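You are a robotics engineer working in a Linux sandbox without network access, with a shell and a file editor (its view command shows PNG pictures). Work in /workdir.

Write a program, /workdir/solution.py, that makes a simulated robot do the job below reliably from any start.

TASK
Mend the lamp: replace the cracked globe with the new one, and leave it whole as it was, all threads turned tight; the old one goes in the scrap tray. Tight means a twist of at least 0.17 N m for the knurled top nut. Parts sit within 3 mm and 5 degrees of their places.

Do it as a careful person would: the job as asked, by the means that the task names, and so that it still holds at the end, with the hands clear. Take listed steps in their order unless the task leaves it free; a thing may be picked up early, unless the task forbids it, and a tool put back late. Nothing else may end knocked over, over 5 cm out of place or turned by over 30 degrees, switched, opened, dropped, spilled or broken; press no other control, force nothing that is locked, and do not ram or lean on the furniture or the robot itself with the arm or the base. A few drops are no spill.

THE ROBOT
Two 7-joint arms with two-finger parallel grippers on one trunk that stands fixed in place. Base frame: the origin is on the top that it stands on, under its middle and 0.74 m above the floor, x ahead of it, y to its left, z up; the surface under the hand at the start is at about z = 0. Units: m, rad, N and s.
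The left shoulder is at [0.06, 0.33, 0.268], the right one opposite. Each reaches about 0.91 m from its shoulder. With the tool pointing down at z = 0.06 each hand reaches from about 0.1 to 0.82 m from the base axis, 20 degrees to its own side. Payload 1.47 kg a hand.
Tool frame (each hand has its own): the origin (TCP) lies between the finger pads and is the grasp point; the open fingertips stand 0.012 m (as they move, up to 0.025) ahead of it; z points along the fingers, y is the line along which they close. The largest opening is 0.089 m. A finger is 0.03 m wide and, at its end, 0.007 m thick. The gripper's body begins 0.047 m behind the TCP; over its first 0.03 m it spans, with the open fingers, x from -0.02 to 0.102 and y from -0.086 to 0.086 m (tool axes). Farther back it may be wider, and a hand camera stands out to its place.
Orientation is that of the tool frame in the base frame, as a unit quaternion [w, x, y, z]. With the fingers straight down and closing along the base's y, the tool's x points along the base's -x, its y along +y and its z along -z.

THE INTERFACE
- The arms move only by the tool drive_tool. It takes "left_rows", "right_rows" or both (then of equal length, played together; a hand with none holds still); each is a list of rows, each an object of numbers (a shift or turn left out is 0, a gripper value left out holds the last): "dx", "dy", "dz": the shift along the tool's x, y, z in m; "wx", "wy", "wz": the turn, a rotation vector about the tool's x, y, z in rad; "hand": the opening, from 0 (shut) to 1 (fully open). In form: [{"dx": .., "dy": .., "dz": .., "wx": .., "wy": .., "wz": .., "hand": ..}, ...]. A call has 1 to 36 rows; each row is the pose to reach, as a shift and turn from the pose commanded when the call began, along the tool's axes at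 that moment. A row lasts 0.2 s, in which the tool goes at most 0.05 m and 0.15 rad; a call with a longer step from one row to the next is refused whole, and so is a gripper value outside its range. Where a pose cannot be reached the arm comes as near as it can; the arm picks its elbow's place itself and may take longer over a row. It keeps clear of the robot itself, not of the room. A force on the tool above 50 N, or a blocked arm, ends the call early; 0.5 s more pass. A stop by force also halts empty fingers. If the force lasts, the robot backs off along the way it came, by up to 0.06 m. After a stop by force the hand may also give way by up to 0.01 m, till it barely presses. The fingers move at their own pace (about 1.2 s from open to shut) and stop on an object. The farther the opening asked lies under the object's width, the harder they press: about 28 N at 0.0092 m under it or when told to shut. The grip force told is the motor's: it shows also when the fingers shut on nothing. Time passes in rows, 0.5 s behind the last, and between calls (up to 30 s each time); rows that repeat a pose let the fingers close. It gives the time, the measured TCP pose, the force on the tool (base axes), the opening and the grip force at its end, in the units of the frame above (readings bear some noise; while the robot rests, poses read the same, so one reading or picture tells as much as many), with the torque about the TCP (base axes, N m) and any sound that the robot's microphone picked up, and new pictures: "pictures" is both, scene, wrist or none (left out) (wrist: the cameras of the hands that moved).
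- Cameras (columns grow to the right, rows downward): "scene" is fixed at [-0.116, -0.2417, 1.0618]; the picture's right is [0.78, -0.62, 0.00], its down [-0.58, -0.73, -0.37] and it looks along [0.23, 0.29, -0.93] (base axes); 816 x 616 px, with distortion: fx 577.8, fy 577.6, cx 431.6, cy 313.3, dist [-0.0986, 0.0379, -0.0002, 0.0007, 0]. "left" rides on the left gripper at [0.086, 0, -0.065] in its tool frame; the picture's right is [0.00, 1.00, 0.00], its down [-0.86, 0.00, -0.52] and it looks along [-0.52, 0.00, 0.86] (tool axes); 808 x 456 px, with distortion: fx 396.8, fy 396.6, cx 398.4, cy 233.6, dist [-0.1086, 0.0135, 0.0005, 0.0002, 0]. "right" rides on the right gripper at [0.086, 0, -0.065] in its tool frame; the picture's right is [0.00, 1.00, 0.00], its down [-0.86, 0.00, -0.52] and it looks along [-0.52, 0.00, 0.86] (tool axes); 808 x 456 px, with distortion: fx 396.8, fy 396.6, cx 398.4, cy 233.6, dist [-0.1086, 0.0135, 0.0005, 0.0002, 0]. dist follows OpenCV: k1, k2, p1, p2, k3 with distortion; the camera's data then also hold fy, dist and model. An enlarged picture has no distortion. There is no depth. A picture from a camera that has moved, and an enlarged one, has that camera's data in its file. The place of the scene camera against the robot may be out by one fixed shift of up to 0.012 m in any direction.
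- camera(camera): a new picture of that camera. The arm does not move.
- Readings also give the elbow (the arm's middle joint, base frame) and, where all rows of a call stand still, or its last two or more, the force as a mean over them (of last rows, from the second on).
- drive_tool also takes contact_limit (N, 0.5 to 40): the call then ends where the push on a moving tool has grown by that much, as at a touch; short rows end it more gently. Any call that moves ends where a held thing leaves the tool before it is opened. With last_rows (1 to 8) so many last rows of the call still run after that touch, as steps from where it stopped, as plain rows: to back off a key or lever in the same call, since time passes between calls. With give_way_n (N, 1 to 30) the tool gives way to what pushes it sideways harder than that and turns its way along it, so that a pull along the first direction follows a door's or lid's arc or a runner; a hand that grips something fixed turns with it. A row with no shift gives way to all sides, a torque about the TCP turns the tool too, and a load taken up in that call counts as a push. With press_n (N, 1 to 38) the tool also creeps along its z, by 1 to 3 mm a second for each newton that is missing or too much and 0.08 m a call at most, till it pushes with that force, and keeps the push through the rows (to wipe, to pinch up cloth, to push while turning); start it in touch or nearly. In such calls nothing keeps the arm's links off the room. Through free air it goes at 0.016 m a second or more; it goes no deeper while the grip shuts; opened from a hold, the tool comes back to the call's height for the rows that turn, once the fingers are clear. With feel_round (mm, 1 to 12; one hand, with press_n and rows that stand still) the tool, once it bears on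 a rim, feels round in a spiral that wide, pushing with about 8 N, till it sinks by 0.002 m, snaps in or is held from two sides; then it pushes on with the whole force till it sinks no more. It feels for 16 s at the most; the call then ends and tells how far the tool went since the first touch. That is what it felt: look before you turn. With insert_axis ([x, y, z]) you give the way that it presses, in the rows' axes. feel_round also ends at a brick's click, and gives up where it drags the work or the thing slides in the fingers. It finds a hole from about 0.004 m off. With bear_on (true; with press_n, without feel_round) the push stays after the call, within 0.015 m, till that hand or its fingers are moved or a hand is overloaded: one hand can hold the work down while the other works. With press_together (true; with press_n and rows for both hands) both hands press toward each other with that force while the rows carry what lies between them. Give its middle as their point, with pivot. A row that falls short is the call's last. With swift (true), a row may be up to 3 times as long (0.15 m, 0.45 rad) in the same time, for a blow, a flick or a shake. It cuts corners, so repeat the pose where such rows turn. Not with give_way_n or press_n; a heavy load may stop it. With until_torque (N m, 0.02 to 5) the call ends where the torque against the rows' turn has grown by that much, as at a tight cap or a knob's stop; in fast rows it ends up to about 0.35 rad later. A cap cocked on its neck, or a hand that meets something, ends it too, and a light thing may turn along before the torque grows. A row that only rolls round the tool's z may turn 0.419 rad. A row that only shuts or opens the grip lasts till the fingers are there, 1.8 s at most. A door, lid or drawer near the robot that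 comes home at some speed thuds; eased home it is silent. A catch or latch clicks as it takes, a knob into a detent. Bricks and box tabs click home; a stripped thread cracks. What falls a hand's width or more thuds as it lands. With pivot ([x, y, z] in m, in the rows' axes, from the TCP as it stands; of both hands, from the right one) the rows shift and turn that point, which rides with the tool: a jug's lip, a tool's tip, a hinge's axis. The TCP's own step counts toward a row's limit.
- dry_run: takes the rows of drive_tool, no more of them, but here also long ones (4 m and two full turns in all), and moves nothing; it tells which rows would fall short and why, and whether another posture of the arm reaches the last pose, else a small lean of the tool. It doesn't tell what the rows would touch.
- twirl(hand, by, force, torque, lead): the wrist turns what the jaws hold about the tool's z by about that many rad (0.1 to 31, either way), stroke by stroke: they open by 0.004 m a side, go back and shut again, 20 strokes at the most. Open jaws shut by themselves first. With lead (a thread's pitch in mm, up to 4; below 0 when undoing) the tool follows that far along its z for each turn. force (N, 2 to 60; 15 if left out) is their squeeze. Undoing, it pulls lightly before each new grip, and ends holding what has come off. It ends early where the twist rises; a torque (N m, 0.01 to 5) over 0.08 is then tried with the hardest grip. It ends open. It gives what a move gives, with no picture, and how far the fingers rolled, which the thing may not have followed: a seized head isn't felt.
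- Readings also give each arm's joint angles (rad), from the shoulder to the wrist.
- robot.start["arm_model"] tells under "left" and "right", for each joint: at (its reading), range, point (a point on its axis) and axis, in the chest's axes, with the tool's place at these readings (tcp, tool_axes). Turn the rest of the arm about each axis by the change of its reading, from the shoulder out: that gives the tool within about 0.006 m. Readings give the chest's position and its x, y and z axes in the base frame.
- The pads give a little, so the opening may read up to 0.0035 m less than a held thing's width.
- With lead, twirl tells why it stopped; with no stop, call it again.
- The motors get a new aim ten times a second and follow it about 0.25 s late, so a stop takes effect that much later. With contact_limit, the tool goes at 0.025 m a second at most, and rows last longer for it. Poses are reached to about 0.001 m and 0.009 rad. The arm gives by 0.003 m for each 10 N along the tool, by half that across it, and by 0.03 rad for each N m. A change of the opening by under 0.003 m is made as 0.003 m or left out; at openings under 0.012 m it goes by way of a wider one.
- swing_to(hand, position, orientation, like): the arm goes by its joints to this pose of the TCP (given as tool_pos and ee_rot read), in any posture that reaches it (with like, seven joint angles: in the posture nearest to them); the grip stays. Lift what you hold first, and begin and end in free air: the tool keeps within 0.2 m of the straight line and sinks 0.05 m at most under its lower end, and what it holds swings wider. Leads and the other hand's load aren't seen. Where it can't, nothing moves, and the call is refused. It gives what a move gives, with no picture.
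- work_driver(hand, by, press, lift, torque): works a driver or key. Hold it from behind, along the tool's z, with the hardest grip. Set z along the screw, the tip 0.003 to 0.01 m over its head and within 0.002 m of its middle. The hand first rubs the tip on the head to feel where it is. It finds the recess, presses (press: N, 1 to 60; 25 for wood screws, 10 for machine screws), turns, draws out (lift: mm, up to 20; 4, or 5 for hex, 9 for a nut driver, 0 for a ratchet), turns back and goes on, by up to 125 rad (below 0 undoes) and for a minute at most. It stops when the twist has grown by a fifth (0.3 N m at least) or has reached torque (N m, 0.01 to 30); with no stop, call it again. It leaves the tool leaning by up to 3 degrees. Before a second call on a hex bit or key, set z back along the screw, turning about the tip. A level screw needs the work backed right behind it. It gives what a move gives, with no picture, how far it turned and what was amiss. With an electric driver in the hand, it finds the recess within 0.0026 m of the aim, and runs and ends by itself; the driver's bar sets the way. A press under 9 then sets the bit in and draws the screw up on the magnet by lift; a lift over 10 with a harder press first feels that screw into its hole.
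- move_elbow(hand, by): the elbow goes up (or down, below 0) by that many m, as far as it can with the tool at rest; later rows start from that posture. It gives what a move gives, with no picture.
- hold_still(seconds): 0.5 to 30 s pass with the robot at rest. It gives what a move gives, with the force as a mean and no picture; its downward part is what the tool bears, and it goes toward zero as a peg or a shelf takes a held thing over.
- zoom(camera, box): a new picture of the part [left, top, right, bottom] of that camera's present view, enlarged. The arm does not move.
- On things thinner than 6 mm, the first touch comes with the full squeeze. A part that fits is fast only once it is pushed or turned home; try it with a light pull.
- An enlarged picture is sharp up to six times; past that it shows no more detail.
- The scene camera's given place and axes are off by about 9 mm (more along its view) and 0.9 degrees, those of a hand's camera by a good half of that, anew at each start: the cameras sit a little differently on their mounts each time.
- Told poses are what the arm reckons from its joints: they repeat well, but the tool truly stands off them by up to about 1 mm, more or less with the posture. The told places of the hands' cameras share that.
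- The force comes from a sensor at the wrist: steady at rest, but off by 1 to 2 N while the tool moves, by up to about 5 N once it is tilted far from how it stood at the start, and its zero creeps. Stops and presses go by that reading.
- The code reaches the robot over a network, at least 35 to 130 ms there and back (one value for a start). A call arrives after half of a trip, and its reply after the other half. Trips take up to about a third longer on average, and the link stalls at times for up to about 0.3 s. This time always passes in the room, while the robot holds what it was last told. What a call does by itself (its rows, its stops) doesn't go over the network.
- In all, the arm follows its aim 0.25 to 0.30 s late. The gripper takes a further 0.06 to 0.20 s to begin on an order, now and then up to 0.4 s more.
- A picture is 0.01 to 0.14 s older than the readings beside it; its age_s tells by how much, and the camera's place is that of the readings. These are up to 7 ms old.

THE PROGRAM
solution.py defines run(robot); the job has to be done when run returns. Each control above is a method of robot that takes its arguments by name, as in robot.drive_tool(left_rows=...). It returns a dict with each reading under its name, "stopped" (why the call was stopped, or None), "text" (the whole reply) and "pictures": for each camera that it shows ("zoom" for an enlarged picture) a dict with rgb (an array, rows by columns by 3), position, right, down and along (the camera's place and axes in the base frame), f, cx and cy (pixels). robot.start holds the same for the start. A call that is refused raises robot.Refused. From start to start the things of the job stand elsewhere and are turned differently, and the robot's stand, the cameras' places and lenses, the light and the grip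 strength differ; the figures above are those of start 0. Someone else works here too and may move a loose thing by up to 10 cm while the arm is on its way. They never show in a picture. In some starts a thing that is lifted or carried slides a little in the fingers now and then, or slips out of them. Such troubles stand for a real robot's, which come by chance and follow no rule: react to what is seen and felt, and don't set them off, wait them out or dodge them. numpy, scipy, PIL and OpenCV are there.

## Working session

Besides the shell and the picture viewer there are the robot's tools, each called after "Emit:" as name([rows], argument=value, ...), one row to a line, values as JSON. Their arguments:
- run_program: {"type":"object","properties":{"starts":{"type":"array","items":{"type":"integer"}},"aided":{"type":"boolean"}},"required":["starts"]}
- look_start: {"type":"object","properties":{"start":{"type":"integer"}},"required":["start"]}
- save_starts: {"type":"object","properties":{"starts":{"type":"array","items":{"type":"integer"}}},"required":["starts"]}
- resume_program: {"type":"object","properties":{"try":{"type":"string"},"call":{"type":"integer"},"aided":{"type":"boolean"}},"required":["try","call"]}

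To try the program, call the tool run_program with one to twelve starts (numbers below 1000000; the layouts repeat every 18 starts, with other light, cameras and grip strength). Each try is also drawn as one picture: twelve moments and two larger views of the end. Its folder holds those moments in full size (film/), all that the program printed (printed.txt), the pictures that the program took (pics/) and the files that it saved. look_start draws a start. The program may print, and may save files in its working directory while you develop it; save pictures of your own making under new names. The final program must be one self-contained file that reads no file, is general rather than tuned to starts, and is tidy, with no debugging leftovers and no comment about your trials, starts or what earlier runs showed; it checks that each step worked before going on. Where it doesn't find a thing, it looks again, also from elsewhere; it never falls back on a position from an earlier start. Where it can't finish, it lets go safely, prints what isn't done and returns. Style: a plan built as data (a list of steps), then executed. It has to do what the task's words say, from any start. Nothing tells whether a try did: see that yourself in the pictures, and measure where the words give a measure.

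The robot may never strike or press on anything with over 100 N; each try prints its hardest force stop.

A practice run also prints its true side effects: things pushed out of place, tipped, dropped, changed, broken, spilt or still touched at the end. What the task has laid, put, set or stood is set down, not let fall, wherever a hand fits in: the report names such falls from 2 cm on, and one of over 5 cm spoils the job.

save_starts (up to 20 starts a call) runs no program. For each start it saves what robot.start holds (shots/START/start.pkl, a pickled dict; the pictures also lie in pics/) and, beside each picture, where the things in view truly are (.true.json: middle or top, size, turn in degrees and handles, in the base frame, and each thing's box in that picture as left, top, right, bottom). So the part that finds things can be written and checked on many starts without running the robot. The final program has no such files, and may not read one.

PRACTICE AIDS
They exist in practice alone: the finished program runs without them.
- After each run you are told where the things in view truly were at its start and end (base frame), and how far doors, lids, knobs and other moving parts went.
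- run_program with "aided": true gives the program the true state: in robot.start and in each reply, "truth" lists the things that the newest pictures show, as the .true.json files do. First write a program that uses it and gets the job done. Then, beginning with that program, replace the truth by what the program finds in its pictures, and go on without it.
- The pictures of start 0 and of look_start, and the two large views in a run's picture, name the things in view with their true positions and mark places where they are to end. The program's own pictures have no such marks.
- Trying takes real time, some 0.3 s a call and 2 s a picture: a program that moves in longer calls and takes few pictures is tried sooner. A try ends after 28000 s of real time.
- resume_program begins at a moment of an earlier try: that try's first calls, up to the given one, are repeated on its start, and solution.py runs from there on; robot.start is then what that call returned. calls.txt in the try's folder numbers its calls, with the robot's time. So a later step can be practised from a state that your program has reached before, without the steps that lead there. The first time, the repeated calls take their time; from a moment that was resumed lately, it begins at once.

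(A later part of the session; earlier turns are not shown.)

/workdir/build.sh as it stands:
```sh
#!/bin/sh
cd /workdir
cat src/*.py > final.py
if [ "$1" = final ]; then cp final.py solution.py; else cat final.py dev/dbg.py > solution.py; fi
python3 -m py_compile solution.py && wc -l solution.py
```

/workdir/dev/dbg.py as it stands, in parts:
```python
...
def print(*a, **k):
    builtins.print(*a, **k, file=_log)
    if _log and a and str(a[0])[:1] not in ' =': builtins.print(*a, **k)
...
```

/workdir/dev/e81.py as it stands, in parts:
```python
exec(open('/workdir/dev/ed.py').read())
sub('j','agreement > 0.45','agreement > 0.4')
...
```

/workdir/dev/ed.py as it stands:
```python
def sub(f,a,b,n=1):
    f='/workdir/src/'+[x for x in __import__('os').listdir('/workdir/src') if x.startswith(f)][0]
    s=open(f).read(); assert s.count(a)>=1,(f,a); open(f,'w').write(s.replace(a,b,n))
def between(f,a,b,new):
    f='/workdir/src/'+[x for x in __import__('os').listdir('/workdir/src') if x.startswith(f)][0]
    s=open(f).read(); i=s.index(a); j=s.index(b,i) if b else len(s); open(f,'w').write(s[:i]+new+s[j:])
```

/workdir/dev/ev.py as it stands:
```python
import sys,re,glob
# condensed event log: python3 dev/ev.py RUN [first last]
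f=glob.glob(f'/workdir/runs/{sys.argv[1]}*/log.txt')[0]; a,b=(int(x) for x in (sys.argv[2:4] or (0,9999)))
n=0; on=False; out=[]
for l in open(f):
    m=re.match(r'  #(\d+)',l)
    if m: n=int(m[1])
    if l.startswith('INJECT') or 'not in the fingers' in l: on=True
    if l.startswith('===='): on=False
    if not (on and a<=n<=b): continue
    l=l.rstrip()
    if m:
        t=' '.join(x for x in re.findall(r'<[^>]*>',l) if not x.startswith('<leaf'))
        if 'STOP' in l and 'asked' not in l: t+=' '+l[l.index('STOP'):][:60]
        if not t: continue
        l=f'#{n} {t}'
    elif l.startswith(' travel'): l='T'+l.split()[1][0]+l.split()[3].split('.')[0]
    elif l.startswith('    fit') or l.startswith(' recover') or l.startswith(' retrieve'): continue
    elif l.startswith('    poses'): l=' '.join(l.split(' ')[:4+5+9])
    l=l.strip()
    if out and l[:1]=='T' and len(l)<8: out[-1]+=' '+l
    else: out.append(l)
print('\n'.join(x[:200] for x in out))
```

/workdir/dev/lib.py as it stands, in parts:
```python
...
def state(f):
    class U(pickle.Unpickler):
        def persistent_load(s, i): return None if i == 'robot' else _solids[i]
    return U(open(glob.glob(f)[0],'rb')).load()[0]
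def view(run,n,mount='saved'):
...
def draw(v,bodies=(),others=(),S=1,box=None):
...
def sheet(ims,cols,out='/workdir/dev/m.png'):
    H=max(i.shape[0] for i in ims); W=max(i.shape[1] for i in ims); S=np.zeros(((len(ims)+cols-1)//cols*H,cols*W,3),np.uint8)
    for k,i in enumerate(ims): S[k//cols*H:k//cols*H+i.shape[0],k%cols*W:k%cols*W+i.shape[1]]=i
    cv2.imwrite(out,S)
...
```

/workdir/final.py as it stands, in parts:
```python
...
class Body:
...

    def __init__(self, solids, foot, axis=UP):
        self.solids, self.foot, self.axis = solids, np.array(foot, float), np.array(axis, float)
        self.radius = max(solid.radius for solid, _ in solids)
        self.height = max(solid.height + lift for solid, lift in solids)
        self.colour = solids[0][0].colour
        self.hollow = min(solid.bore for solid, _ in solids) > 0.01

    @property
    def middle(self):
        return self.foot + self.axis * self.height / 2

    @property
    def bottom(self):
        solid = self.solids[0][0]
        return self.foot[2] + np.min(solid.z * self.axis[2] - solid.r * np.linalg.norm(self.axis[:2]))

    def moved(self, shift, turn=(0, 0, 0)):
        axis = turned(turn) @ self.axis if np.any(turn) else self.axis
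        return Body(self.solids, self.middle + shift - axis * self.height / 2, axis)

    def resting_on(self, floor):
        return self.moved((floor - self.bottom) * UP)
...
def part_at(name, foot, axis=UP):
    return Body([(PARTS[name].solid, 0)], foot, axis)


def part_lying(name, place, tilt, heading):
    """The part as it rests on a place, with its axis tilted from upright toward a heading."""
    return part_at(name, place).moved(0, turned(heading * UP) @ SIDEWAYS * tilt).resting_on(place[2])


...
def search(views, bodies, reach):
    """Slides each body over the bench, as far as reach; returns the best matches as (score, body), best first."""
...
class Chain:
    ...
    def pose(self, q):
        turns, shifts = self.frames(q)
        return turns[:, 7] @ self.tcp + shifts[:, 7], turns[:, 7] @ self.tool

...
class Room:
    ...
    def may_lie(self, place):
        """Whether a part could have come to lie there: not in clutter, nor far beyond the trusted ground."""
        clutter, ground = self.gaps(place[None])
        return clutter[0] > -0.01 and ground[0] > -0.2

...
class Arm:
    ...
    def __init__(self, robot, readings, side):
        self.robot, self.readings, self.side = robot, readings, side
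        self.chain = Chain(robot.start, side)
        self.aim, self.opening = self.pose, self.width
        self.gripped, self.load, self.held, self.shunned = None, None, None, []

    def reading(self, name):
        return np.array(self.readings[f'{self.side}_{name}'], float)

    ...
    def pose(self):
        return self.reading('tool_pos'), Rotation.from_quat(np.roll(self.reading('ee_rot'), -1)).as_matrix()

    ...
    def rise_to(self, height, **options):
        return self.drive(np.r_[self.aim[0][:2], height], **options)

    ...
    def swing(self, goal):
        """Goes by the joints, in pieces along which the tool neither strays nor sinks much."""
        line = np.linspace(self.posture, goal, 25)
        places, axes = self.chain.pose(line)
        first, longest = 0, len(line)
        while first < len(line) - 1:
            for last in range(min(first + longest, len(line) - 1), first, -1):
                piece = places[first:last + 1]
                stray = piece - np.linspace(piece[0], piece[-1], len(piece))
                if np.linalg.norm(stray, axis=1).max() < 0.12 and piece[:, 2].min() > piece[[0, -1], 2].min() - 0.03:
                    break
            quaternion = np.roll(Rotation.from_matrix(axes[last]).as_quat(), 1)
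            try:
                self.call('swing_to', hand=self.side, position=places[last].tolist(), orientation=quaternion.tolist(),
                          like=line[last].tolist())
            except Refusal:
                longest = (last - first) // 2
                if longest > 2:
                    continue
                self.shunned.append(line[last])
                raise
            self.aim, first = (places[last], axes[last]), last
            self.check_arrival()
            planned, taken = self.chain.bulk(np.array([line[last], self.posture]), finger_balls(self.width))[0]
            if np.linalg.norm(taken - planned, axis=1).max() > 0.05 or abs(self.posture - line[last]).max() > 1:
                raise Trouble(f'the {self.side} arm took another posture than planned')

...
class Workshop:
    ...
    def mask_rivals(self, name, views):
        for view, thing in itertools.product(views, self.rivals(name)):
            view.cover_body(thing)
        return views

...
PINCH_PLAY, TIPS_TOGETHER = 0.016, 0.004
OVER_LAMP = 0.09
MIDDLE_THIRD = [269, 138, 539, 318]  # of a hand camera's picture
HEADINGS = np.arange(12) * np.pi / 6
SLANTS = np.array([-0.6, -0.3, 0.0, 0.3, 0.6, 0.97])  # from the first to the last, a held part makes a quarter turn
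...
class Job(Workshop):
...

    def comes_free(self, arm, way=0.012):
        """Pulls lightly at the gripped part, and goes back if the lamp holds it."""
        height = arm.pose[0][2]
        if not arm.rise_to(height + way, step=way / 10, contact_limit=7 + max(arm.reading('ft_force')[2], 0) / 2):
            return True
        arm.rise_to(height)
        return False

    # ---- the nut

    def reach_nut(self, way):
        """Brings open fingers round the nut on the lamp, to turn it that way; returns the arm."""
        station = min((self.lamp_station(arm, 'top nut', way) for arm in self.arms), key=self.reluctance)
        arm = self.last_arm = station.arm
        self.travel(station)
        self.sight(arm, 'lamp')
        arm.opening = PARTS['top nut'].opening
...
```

```bash
cd /workdir; python3 - <<'E'
import glob,re,collections,numpy as np
# static force after pulls, against the reading after the last swing
res=collections.defaultdict(list)
for f in sorted(glob.glob('runs/05[0-7]_*/log.txt')):
    free={}; step=0; prev=None
    for l in open(f):
        if l.startswith('==== step'): step=int(l.split()[2])
        m=re.match(r'  #(\d+) t\d+ (\w) (\w+).* w([\d.]+)/.* F\[(\S+) (\S+) (\S+)\]',l)
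        if not m: continue
        fz=float(m[7])
        if m[3]=='swing': free[m[2]]=fz
        k=re.search(r"'contact': (?:np.float64\()?([\d.]+)",l)
        if k and float(k[1])>=7 and '289' not in f:
            res[step,'STOP' in l].append((round(fz-free[m[2]],1),float(k[1]),round(prev-free[m[2]],1),round(free[m[2]],1)))
        prev=fz
for k,v in sorted(res.items()):
    v=np.array(v); print(k,len(v),'after',v[:,0].min(),np.median(v[:,0]),v[:,0].max(),'limit',v[:,1].min().round(1),v[:,1].max().round(1),'before',v[:,2].min(),v[:,2].max(),'zero',v[:,3].min(),v[:,3].max())
E
python3 dev/ev.py 057_start296 | grep -v "^#" | sed -n 1,60p | cut -c1-260
```

```text
(2, False) 47 after -1.3 -0.6 -0.1 limit 7.0 7.2 before -0.5 0.5 zero -0.4 0.8
(2, True) 4 after 0.0 0.15000000000000002 3.8 limit 7.0 7.5 before -0.3 0.6 zero 0.3 0.4
(3, False) 47 after -0.9 -0.5 0.1 limit 7.0 7.5 before -0.3 0.8 zero -0.5 0.7
(3, True) 2 after -0.2 -0.2 -0.2 limit 7.1 7.2 before 0.2 0.5 zero -0.1 0.0
(4, False) 46 after -1.2 -1.0 -0.4 limit 7.0 7.6 before -0.2 0.8 zero -0.6 0.7
(5, False) 45 after -1.3 -0.9 0.2 limit 7.0 8.5 before -0.1 2.8 zero -0.8 0.7
(9, False) 5 after -0.8 0.0 0.0 limit 7.0 9.2 before -2.3 5.3 zero -1.0 2.3
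(9, True) 36 after -8.8 -2.0 0.0 limit 7.8 9.2 before 0.2 5.3 zero -1.5 2.3
INJECT drop of cowl near [438 -200 296]
set the cowl aside: the cowl is not in the fingers Tr0
take right cost 0.1 cowl Tr0
set_aside Tr13
go_round left
INJECT drop of cowl near [436 -153 341]
put the cowl back: the cowl is not in the fingers Tr0
locate cowl
hunt cowl
search cowl v[34, 35, 36] 0.2: 0.45[620 -356] 0.42[542 -318] 0.40[615 -353] Tr4 Tr62
search cowl v[37, 38] 0.15: 0.41[668 -364] 0.38[659 -356] 0.38[549 -323] Tr6 Tr59
search cowl v[39, 40] 0.15: 0.41[670 -362] 0.40[584 -340] 0.39[668 -373]
poses cowl v[39, 40] 0.26@[678 -358 30]t54h-21 0.25@[674 -361 32]t70h-23 0.22@[675 -355 31]t90h-19 0.20@[678
hunt cowl
search cowl v[41, 42, 43] 0.2: 0.41[644 -368] 0.39[639 -359] 0.38[554 -336] Tr1 Tr19 Tr64
search cowl v[44, 45, 46] 0.15: 0.37[654 -362] 0.36[684 -335] 0.36[549 -323]
poses cowl v[44, 45, 46] 0.25@[544 -329 30]t57h-112 0.22@[544 -328 31]t61h-112 0.21@[543 -328 30]t57h-113
hunt cowl
search cowl v[47, 48, 49] 0.2: 0.39[537 -323] 0.38[615 -353] 0.38[620 -350] Tr2 Tr62
search cowl v[50, 51] 0.15: 0.41[668 -364] 0.38[678 -368] 0.37[659 -359] Tr7 Tr47
search cowl v[52, 53] 0.15: 0.52[581 -342] 0.44[668 -361] 0.40[676 -365] Tr0 Tr57 Tr66
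search cowl v[54, 55, 56] 0.15: 0.39[705 -287] 0.36[666 -362] 0.36[695 -284] Tr2 Tr50
search cowl v[57, 58] 0.15: 0.46[584 -342] 0.43[671 -361] 0.39[581 -217] Tr4 Tr57 Tr67
search cowl v[59, 60, 61] 0.15: 0.39[705 -287] 0.35[669 -359] 0.35[701 -289]
put the cowl back: the cowl was not found
locate cowl Tr3 Tr50
search cowl v[62, 63] 0.15: 0.49[584 -342] 0.43[671 -361] 0.39[581 -217] Tr4 Tr57 Tr67
search cowl v[64, 65, 66] 0.15: 0.39[705 -287] 0.36[669 -359] 0.34[671 -364] Tr2 Tr50
search cowl v[67, 68] 0.15: 0.47[584 -342] 0.43[671 -361] 0.39[581 -217] Tr4 Tr57 Tr67
search cowl v[69, 70, 71] 0.15: 0.38[705 -287] 0.35[669 -359] 0.35[671 -364] Tr2 Tr50
search cowl v[72, 73] 0.15: 0.46[584 -342] 0.43[671 -361] 0.40[581 -217] Tr4 Tr57 Tr67
search cowl v[74, 75, 76] 0.15: 0.39[705 -287] 0.36[669 -359] 0.35[701 -289] Tr2 Tr50
search cowl v[77, 78] 0.15: 0.45[584 -342] 0.42[671 -361] 0.39[581 -217] Tr4 Tr57 Tr67
search cowl v[79, 80, 81] 0.15: 0.39[705 -287] 0.36[669 -359] 0.35[704 -292]
put the cowl back: the cowl was not found
locate cowl Tr3 Tr50
search cowl v[82, 83] 0.15: 0.47[584 -342] 0.42[671 -361] 0.39[584 -217] Tr4 Tr57 Tr67
search cowl v[84, 85, 86] 0.15: 0.39[705 -287] 0.35[669 -359] 0.35[671 -361] Tr2 Tr50
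search cowl v[87, 88] 0.15: 0.47[584 -342] 0.43[671 -361] 0.39[581 -217] Tr4 Tr57 Tr67
search cowl v[89, 90, 91] 0.15: 0.39[705 -287] 0.36[669 -359] 0.35[695 -284] Tr2 Tr50
search cowl v[92, 93] 0.15: 0.46[584 -342] 0.42[671 -361] 0.39[673 -365] Tr4 Tr57 Tr67
search cowl v[94, 95, 96] 0.15: 0.39[705 -287] 0.36[669 -359] 0.35[671 -364] Tr2 Tr50
search cowl v[97, 98] 0.15: 0.47[584 -342] 0.42[671 -361] 0.39[581 -217] Tr4 Tr57 Tr67
search cowl v[99, 100, 101] 0.15: 0.39[705 -287] 0.36[669 -359] 0.35[671 -361]
put the cowl back: the cowl was not found
locate cowl Tr3 Tr50
search cowl v[102, 103] 0.15: 0.49[584 -342] 0.43[671 -361] 0.40[581 -217] Tr4 Tr57 Tr67
search cowl v[104, 105, 106] 0.15: 0.39[705 -287] 0.35[671 -364] 0.35[669 -359] Tr2 Tr50
search cowl v[107, 108] 0.15: 0.48[584 -340] 0.44[671 -361] 0.39[581 -217] Tr4 Tr58 Tr66
search cowl v[109, 110, 111] 0.15: 0.39[705 -290] 0.36[669 -359] 0.35[671 -364] Tr2 Tr51
search cowl v[112, 113] 0.15: 0.51[584 -342] 0.43[671 -361] 0.39[673 -365] Tr4 Tr57 Tr67
search cowl v[114, 115, 116] 0.15: 0.39[705 -287] 0.36[669 -359] 0.35[671 -364] Tr2 Tr50
search cowl v[117, 118] 0.15: 0.48[584 -342] 0.43[671 -361] 0.40[581 -217] Tr4 Tr57 Tr67
search cowl v[119, 120, 121] 0.15: 0.39[705 -287] 0.36[671 -364] 0.35[704 -292]
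put the cowl back: the cowl was not found
locate cowl Tr3 Tr50
search cowl v[122, 123] 0.15: 0.49[584 -342] 0.43[671 -361] 0.39[697 -283] Tr4 Tr57 Tr67
search cowl v[124, 125, 126] 0.15: 0.39[705 -287] 0.36[669 -359] 0.35[671 -364] Tr2 Tr50
search cowl v[127, 128] 0.15: 0.46[584 -342] 0.43[671 -361] 0.39[673 -365] Tr4 Tr57 Tr67
search cowl v[129, 130, 131] 0.15: 0.38[705 -287] 0.35[671 -364] 0.35[669 -359] Tr2 Tr50
```

```bash
cd /workdir; python3 dev/ev.py 057_start291 | awk '/INJECT drop of new/{p=1} p' | head -70 | cut -c1-260; cat dev/lib.py
```

```text
INJECT drop of new globe near [225 -158 262]
#246 <new [253 -320 29] y-46 t90> <nut [124 -179 10] y115 t0>
#247 <new [461 -536 29] y-46 t90>
fit the new globe: the new globe is not in the fingers
#248 <new [565 -646 29] y135 t90>
#249 <new [530 -610 29] y135 t90>
locate new globe Tl2
#250 <new [519 -599 29] y135 t90> Tl4 Tl53
search new v[33, 34, 35] 0.15: 0.25[307 -42] 0.24[332 -36] 0.21[326 -64] Tl2 Tl14 Tl60
search new v[36, 37, 38] 0.15: 0.33[308 -49] 0.25[371 -78] 0.24[362 -90]
poses new v[36, 37, 38] 0.13@[347 -53 48]t130h23 0.13@[347 -54 49]t137h153 0.12@[352 -54 49]t148h134
hunt new globe
search new v[39, 40, 41] 0.2: 0.19[362 -53] 0.18[302 -46] 0.17[356 -87]
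search new v[39, 40, 41] 0.75: 0.78[479 -637] 0.51[513 -655] 0.50[467 -615] Tl4
search new v[42, 43, 44, 45, 46] 0.2: 0.23[296 -46] 0.16[365 -75] 0.15[344 -58]
search new v[42, 43, 44, 45, 46] 0.75: 0.69[491 -625] 0.51[479 -609] 0.48[519 -643] Tl2 Tl37 Tr14
fit the new globe: the right arm took another posture than planned
locate new globe Tl1 Tl37 Tr22
fit the new globe: the right arm took another posture than planned
locate new globe Tl1
go_round right Tl29 Tl86
search new v[51, 52, 53] 0.15: 0.30[154 108] 0.29[183 114] 0.28[152 130]
poses new v[51, 52, 53] 0.25@[137 133 35]t93h20 0.23@[145 145 52]t133h112 0.23@[135 138 35]t87h-160
hunt new globe
search new v[54, 55, 56] 0.2: 0.17[392 -58] 0.17[408 -53] 0.12[318 -75]
search new v[54, 55, 56] 0.75: 0.80[479 -637] 0.54[519 -655] 0.54[467 -609] Tr4
search new v[57, 58, 59, 60, 61] 0.2: 0.28[296 -46] 0.23[392 -53] 0.20[359 -75]
search new v[57, 58, 59, 60, 61] 0.75: 0.74[479 -637] 0.51[473 -615] 0.49[513 -655] Tr12
go_round left
search new v[62, 63, 64, 65, 66] 0.2: 0.19[302 -46] 0.16[362 -58] 0.16[347 -75]
search new v[62, 63, 64, 65, 66] 0.75: 0.68[479 -637] 0.50[473 -615] 0.48[513 -655] Tr1
search new v[67, 68, 69, 70, 71] 0.2: 0.22[302 -46] 0.14[371 -81] 0.13[318 -68]
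search new v[67, 68, 69, 70, 71] 0.75: 0.59[479 -637] 0.41[513 -649] 0.41[473 -615] Tr21
search new v[72, 73, 74, 75, 76] 0.2: 0.25[314 -53] 0.18[371 -75] 0.18[326 -81]
search new v[72, 73, 74, 75, 76] 0.75: 0.60[479 -637] 0.47[519 -655] 0.47[479 -621] Tl0
search new v[77, 78, 79, 80, 81] 0.2: 0.18[296 -53] 0.15[365 -75] 0.12[308 -87]
search new v[77, 78, 79, 80, 81] 0.75: 0.71[491 -625] 0.53[479 -609] 0.48[513 -649] Tl1
search new v[82, 83, 84, 85, 86] 0.2: 0.23[302 -40] 0.19[324 -40] 0.18[318 -68]
search new v[82, 83, 84, 85, 86] 0.75: 0.70[491 -625] 0.52[479 -609] 0.50[519 -637] Tr29
go_round left
fit the new globe: the right arm took another posture than planned
locate new globe
hunt new globe
search new v[87, 88, 89] 0.2: 0.15[312 -75] 0.15[318 -46] 0.15[341 -63]
search new v[87, 88, 89] 0.75: 0.63[479 -637] 0.50[525 -655] 0.48[535 -619] Tr4
search new v[90, 91, 92, 93, 94] 0.2: 0.16[318 -46] 0.15[290 -46] 0.13[312 -68]
search new v[90, 91, 92, 93, 94] 0.75: 0.70[479 -637] 0.52[473 -609] 0.50[513 -649] Tr0
search new v[95, 96, 97, 98, 99] 0.2: 0.24[296 -46] 0.22[324 -46] 0.19[318 -75]
search new v[95, 96, 97, 98, 99] 0.75: 0.75[479 -637] 0.52[467 -615] 0.48[513 -649] Tr1
search new v[100, 101, 102, 103, 104] 0.2: 0.20[296 -53] 0.16[353 -69] 0.16[324 -53]
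search new v[100, 101, 102, 103, 104] 0.75: 0.76[479 -637] 0.52[473 -615] 0.49[513 -649] Tr20
search new v[105, 106, 107, 108, 109] 0.2: 0.22[314 -58] 0.16[365 -75] 0.16[308 -87]
search new v[105, 106, 107, 108, 109] 0.75: 0.59[479 -637] 0.49[473 -615] 0.48[519 -661] Tl0
search new v[110, 111, 112, 113, 114] 0.2: 0.23[302 -46] 0.17[371 -81] 0.15[318 -75]
search new v[110, 111, 112, 113, 114] 0.75: 0.76[479 -637] 0.50[513 -655] 0.49[473 -621] Tl1
search new v[115, 116, 117, 118, 119] 0.2: 0.24[302 -40] 0.21[318 -68] 0.19[353 -69]
search new v[115, 116, 117, 118, 119] 0.75: 0.67[491 -625] 0.53[519 -643] 0.52[479 -609] Tr13
go_round left
fit the new globe: the right arm took another posture than planned
locate new globe
hunt new globe
search new v[120, 121, 122] 0.2: 0.18[335 -57] 0.17[302 -46] 0.15[312 -68]
search new v[120, 121, 122] 0.75: 0.81[485 -613] 0.54[473 -585] 0.54[513 -625] Tr3
fit the new globe: the right arm took another posture than planned
locate new globe
hunt new globe
search new v[123, 124, 125] 0.2: 0.24[272 -53] 0.19[341 -63] 0.17[324 -53]
search new v[123, 124, 125] 0.75: 0.75[479 -637] 0.74[491 -601] 0.54[491 -573] Tr7
search new v[126, 127, 128, 129, 130] 0.2: 0.15[296 -53] 0.15[324 -53] 0.12[312 -75]
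search new v[126, 127, 128, 129, 130] 0.75: 0.69[479 -637] 0.52[473 -609] 0.49[519 -655] Tr0
import sys,glob,json,os
exec(open('/workdir/final.py').read()); exec(open('/workdir/dev/dbg.py').read().split("_call = Arm.call")[0])
import types
_mod = sys.modules['lampdev'] = types.ModuleType('lampdev')
for _c in (Job, Arm, Chain, Body, Tray, View, Room): _c.__module__ = 'lampdev'; setattr(_mod, _c.__name__, _c)
_solids = [TANK, GALLERY, ROD, NEW_GLOBE, OLD_GLOBE, SHADE, COWL, NUT]
def state(f):
    class U(pickle.Unpickler):
        def persistent_load(s, i): return None if i == 'robot' else _solids[i]
    return U(open(glob.glob(f)[0],'rb')).load()[0]
def view(run,n,mount='saved'):
    d=pickle.load(open(glob.glob(f'/workdir/runs/{run}*/view_{n:03d}.pkl')[0],'rb')); v=View(d['picture'],d['mount'] if isinstance(mount,str) else mount)
    for k in ('clear','roomy'): setattr(v,k,np.unpackbits(d[k])[:v.clear.size].reshape(v.clear.shape))
    v.d=d; v.number=n
    if d['camera']!='scene':
        v.pose,v.width,v.q,v.load,h=d['arms'][d['camera']]
        v.held=v.load and part_at(v.load,v.pose[0]+v.pose[1]@h[0],v.pose[1]@h[1])
    if 'lamp' in d['things']: v.lamp=lamp_with(d['stack'],d['things']['lamp'][0])
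    return v
def draw(v,bodies=(),others=(),S=1,box=None):
    im=cv2.resize(np.clip(v.tones**2-4,0,255).astype(np.uint8)[:,:,::-1],None,fx=S,fy=S,interpolation=cv2.INTER_CUBIC)
    cv2.drawContours(im,cv2.findContours(cv2.resize(v.clear,None,fx=S,fy=S,interpolation=0),cv2.RETR_LIST,1)[0],-1,(255,128,0),1)
    for b in bodies:
        p,n,o,w=edge_offsets(v,b,[x for x in others if x is not b],1.5)
        for u,oo,ww in zip(v.pixels(p),o,w):
            cv2.circle(im,tuple(np.round(((u+.5)*S-.5)*8).astype(int)),8,(0,255,0) if abs(oo)<0.7 and ww>.3 else (0,0,255),-1,shift=3)
    im=im if box is None else im[box[1]*S:box[3]*S,box[0]*S:box[2]*S].copy()
    cv2.putText(im,str(v.number),(5,20),0,.7,(255,255,255),2); return im
def sheet(ims,cols,out='/workdir/dev/m.png'):
    H=max(i.shape[0] for i in ims); W=max(i.shape[1] for i in ims); S=np.zeros(((len(ims)+cols-1)//cols*H,cols*W,3),np.uint8)
    for k,i in enumerate(ims): S[k//cols*H:k//cols*H+i.shape[0],k%cols*W:k%cols*W+i.shape[1]]=i
    cv2.imwrite(out,S)
def topview(job,S=5):
    room=job.room; h=((room.clutter<0)*GRID[...,2]).max(2)
    im=np.zeros(h.shape+(3,),np.uint8); im[room.bare>0]=(40,90,130); im[h>0]=np.stack([h[h>0]*600+60]*3,-1); im[abs(room.trust-.02)<.008]=(0,200,200)
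    im=cv2.resize(im,None,fx=S,fy=S,interpolation=0)
    P=lambda p: tuple(int(x) for x in ((np.array(p)[:2]-GRID[0,0,0,:2])/CELL*S+S/2)[::-1])
    for b in job.things.values(): cv2.circle(im,P(b.foot),int(b.radius/CELL*S),(0,255,0),1)
    for b in ([.06,.33],[.06,-.33],[0,0]): cv2.circle(im,P(b),int(.057/CELL*S),(255,0,0),1)
    return im[15*S:110*S,20*S:140*S]
def why(pl,q,target=None):
    c,r,l=pl.chain.bulk(q,pl.extra); out={}
    def add(k,g,which):
        i,j=np.unravel_index(g.argmin(),g.shape); out[k]=f'{g.min()*1e3:.0f}(s{i} L{l[which][j]})'
    mv=l>=2
    [add(k,(np.linalg.norm(c[:,mv,None]-x[:,:3],axis=-1)-r[mv,None]-x[:,3]).min(-1),mv) for k,x in (('fixed',pl.fixed),('mast',MAST))]
    w=mv&((l<8)|(target is None)); add('bench',c[:,w,2]-r[w],w)
    for o,i in ((l>=7,l<=3),((l==5)|(l==6),l<=2)): add('self%d'%l[o][0],(np.linalg.norm(c[:,o,None]-c[:,None,i],axis=-1)-r[o,None]-r[i]).min(-1),o)
    for n,t in pl.things.items():
        w=mv&(l<7) if n==target else mv; add(n,t.gaps(c[:,w])-r[w],w)
    cl,gr=pl.room.gaps(c[:,mv]); add('clutter',cl-r[mv],mv); add('ground',gr-r[mv],mv)
    return ' '.join(f'{k}={v}' for k,v in out.items())+f' awk={pl.awkwardness(q).max():.0f}'
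```

```bash
cd /workdir; python3 - <<'E'
exec(open('dev/ed.py').read())
between('j','    def comes_free(self','    # ---- the nut','''    def comes_free(self, arm, way=0.012):
        """Pulls lightly at the gripped part, and goes back if the lamp holds it or hangs from it."""
        height = arm.pose[0][2]
        held = arm.rise_to(height + way, step=way / 10, contact_limit=7 + max(arm.push, 0) / 3)
        if held or arm.push < -PART_WEIGHT_AT_MOST:
            arm.rise_to(height, step=0.002)
            return False
        return True

''')
sub('j',"OVER_LAMP = 0.09\n","OVER_LAMP = 0.09\nPART_WEIGHT_AT_MOST = 3.5\n")
sub('h','''    @property
    def has_lost(self):''','''    @property
    def push(self):
        """How hard the tool bears down, beyond what the sensor read when the hand last swung through free air."""
        return self.reading('ft_force')[2] - self.idle_force

    @property
    def has_lost(self):''')
sub('h',"        self.aim, self.opening = self.pose, self.width\n","        self.aim, self.opening, self.idle_force = self.pose, self.width, 0.0\n")
sub('h',"            self.aim, first = (places[last], axes[last]), last\n","            self.aim, self.idle_force, first = (places[last], axes[last]), self.reading('ft_force')[2], last\n")
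E
grep -n "self.push" src/*.py
cat > dev/t90.py <<'E'
exec(open('/workdir/dev/lib.py').read())
def print(*a,**k): builtins.print(*a,**k)
job=state('/workdir/runs/057_start296/state_8_*'); name='cowl'
job.astray[name]=np.array([.436,-.153,0]); job.things.pop(name,None); job.mirages=[]
vs=job.mask_rivals(name,[view('057_start296',n) for n in (34,35,36)])
bodies=[part_at(name,np.array([.3,0,0]))]+[part_lying(name,np.array([.3,0,0]),np.pi/2,h) for h in np.arange(4)*np.pi/4]
for s,b in search(vs,bodies,.75)[:14]: print(round(s,2),b.middle.round(3),b.axis.round(1),job.room.may_lie(b.middle))
sheet([draw(v) for v in vs]+[draw(view('057_start296',62))],2)
E
python3 dev/t90.py
```

```text
src/j_work.py:51:        self.undone, self.push, self.last_arm = 0.0, 13.0, None
src/j_work.py:101:            self.push = min(self.push + 2, 20)
src/j_work.py:124:            self.push = min(self.push + 2, 20)
src/j_work.py:303:            arm.bear(force + share * self.push * UP)
src/j_work.py:305:            arm.bear(force + self.push * UP, step)
src/j_work.py:309:            arm.bear(force + share * self.push * UP)
0.55 [ 0.693 -0.285  0.007] [0. 0. 1.] True
0.48 [ 0.705 -0.279  0.027] [1. 0. 0.] True
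0.47 [ 0.657 -0.363  0.007] [0. 0. 1.] True
0.44 [-0.015  0.015  0.027] [-0.7  0.7 -0. ] True
0.44 [ 0.621 -0.345  0.027] [0. 1. 0.] True
0.43 [ 0.699 -0.285  0.027] [-0.7  0.7 -0. ] True
0.43 [ 0.693 -0.261  0.027] [0. 1. 0.] True
0.4 [ 0.123 -0.045  0.027] [0. 1. 0.] True
0.4 [ 0.657 -0.273  0.027] [-0.7  0.7 -0. ] True
0.4 [ 0.543 -0.321  0.007] [0. 0. 1.] True
0.4 [ 0.693 -0.279  0.027] [0.7 0.7 0. ] True
0.39 [ 0.621 -0.345  0.027] [0.7 0.7 0. ] True
0.37 [-0.057  0.015  0.027] [-0.7  0.7 -0. ] True
0.36 [ 0.633 -0.345  0.027] [1. 0. 0.] True
```

View /workdir/dev/m.png

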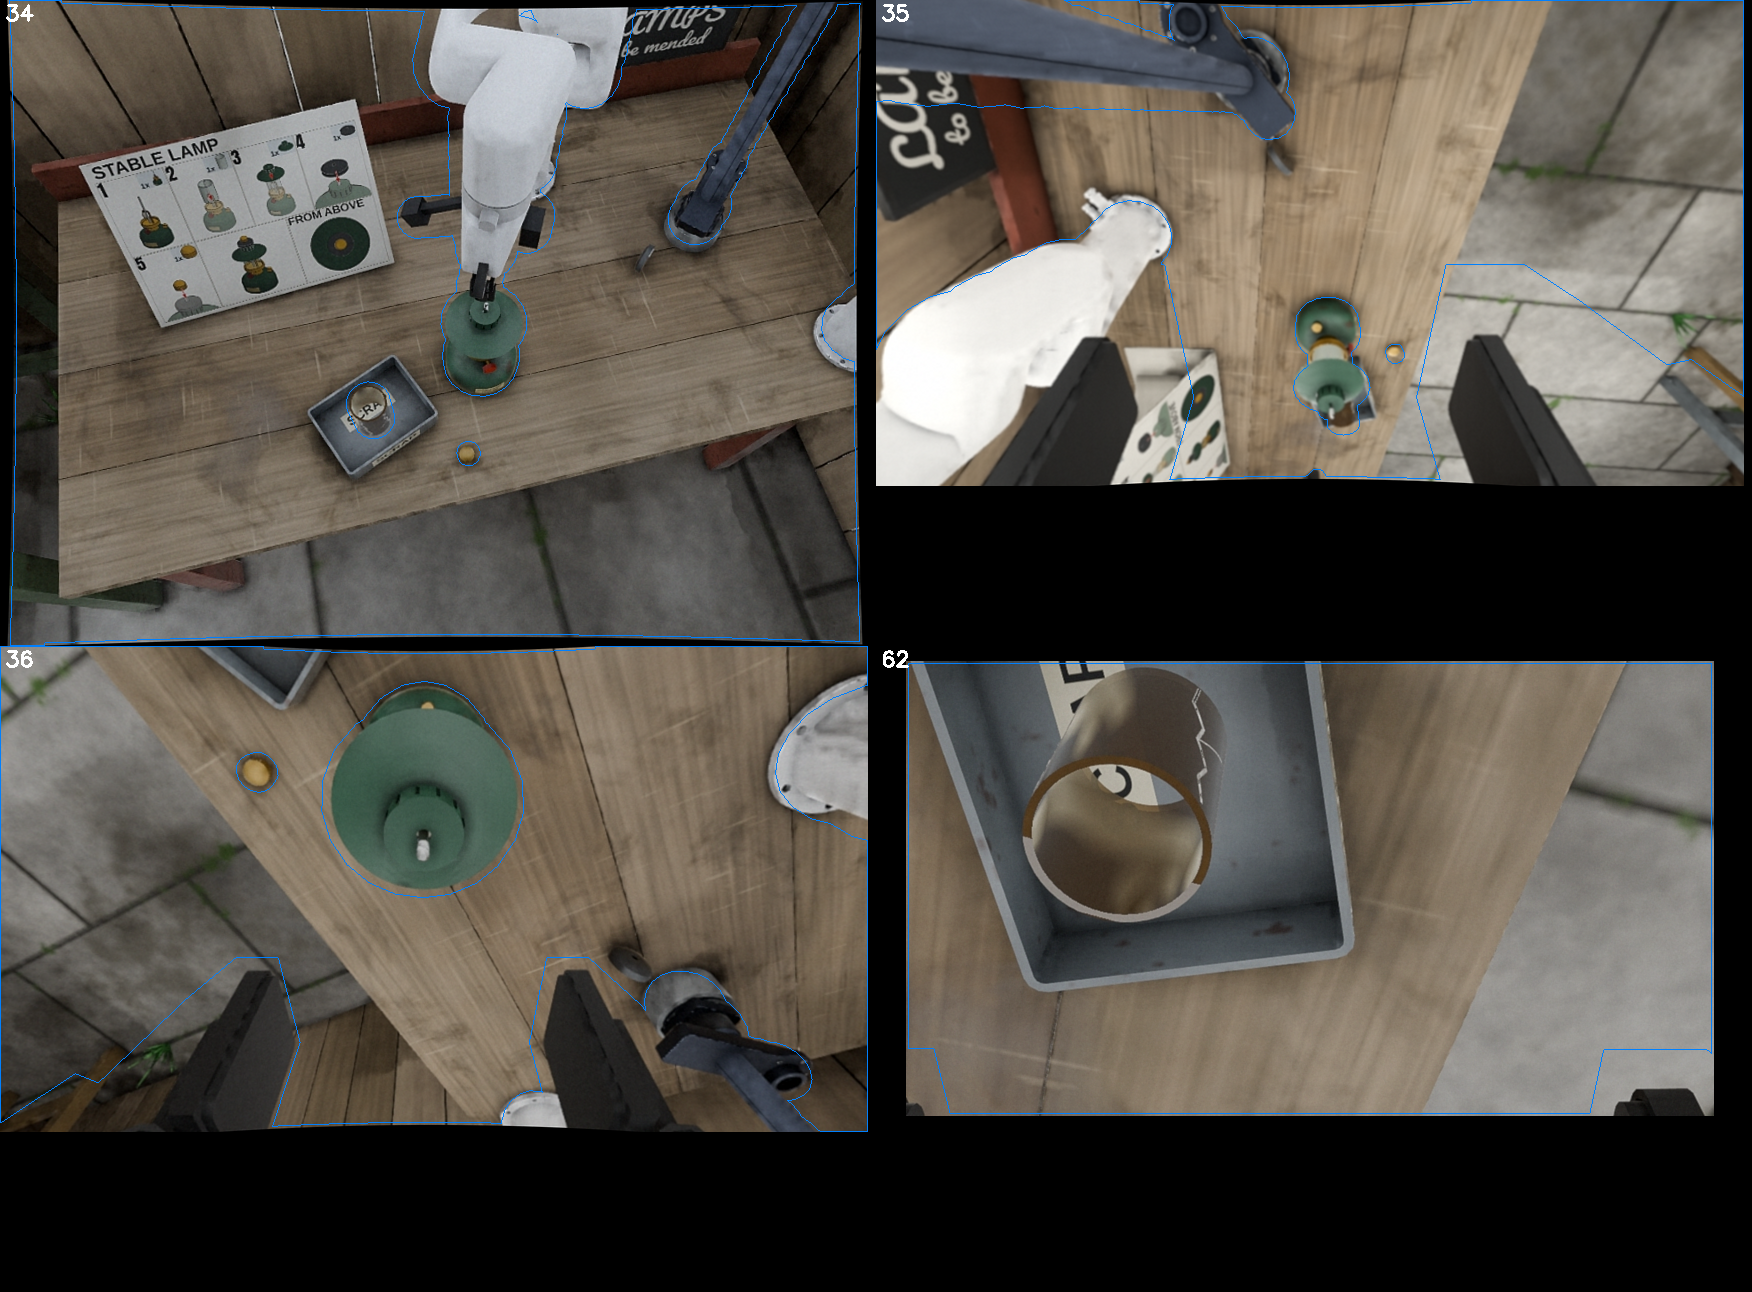

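```bash
cd /workdir && ./build.sh && wc -l src/*.py && awk 'length>120' src/*.py | head && grep -n "push" src/*.py | head -60
```

```text
2086 solution.py
    66 src/a_head.py
   177 src/b_shapes.py
   163 src/c_vision.py
    77 src/d_search.py
   108 src/e_chain.py
    66 src/f_room.py
   171 src/g_route.py
   170 src/h_arm.py
   279 src/i_job.py
   690 src/j_work.py
  1967 total
src/h_arm.py:43:    def push(self):
src/j_work.py:51:        self.undone, self.push, self.last_arm = 0.0, 13.0, None
src/j_work.py:101:            self.push = min(self.push + 2, 20)
src/j_work.py:124:            self.push = min(self.push + 2, 20)
src/j_work.py:262:        held = arm.rise_to(height + way, step=way / 10, contact_limit=7 + max(arm.push, 0) / 3)
src/j_work.py:263:        if held or arm.push < -PART_WEIGHT_AT_MOST:
src/j_work.py:303:            arm.bear(force + share * self.push * UP)
src/j_work.py:305:            arm.bear(force + self.push * UP, step)
src/j_work.py:309:            arm.bear(force + share * self.push * UP)
```

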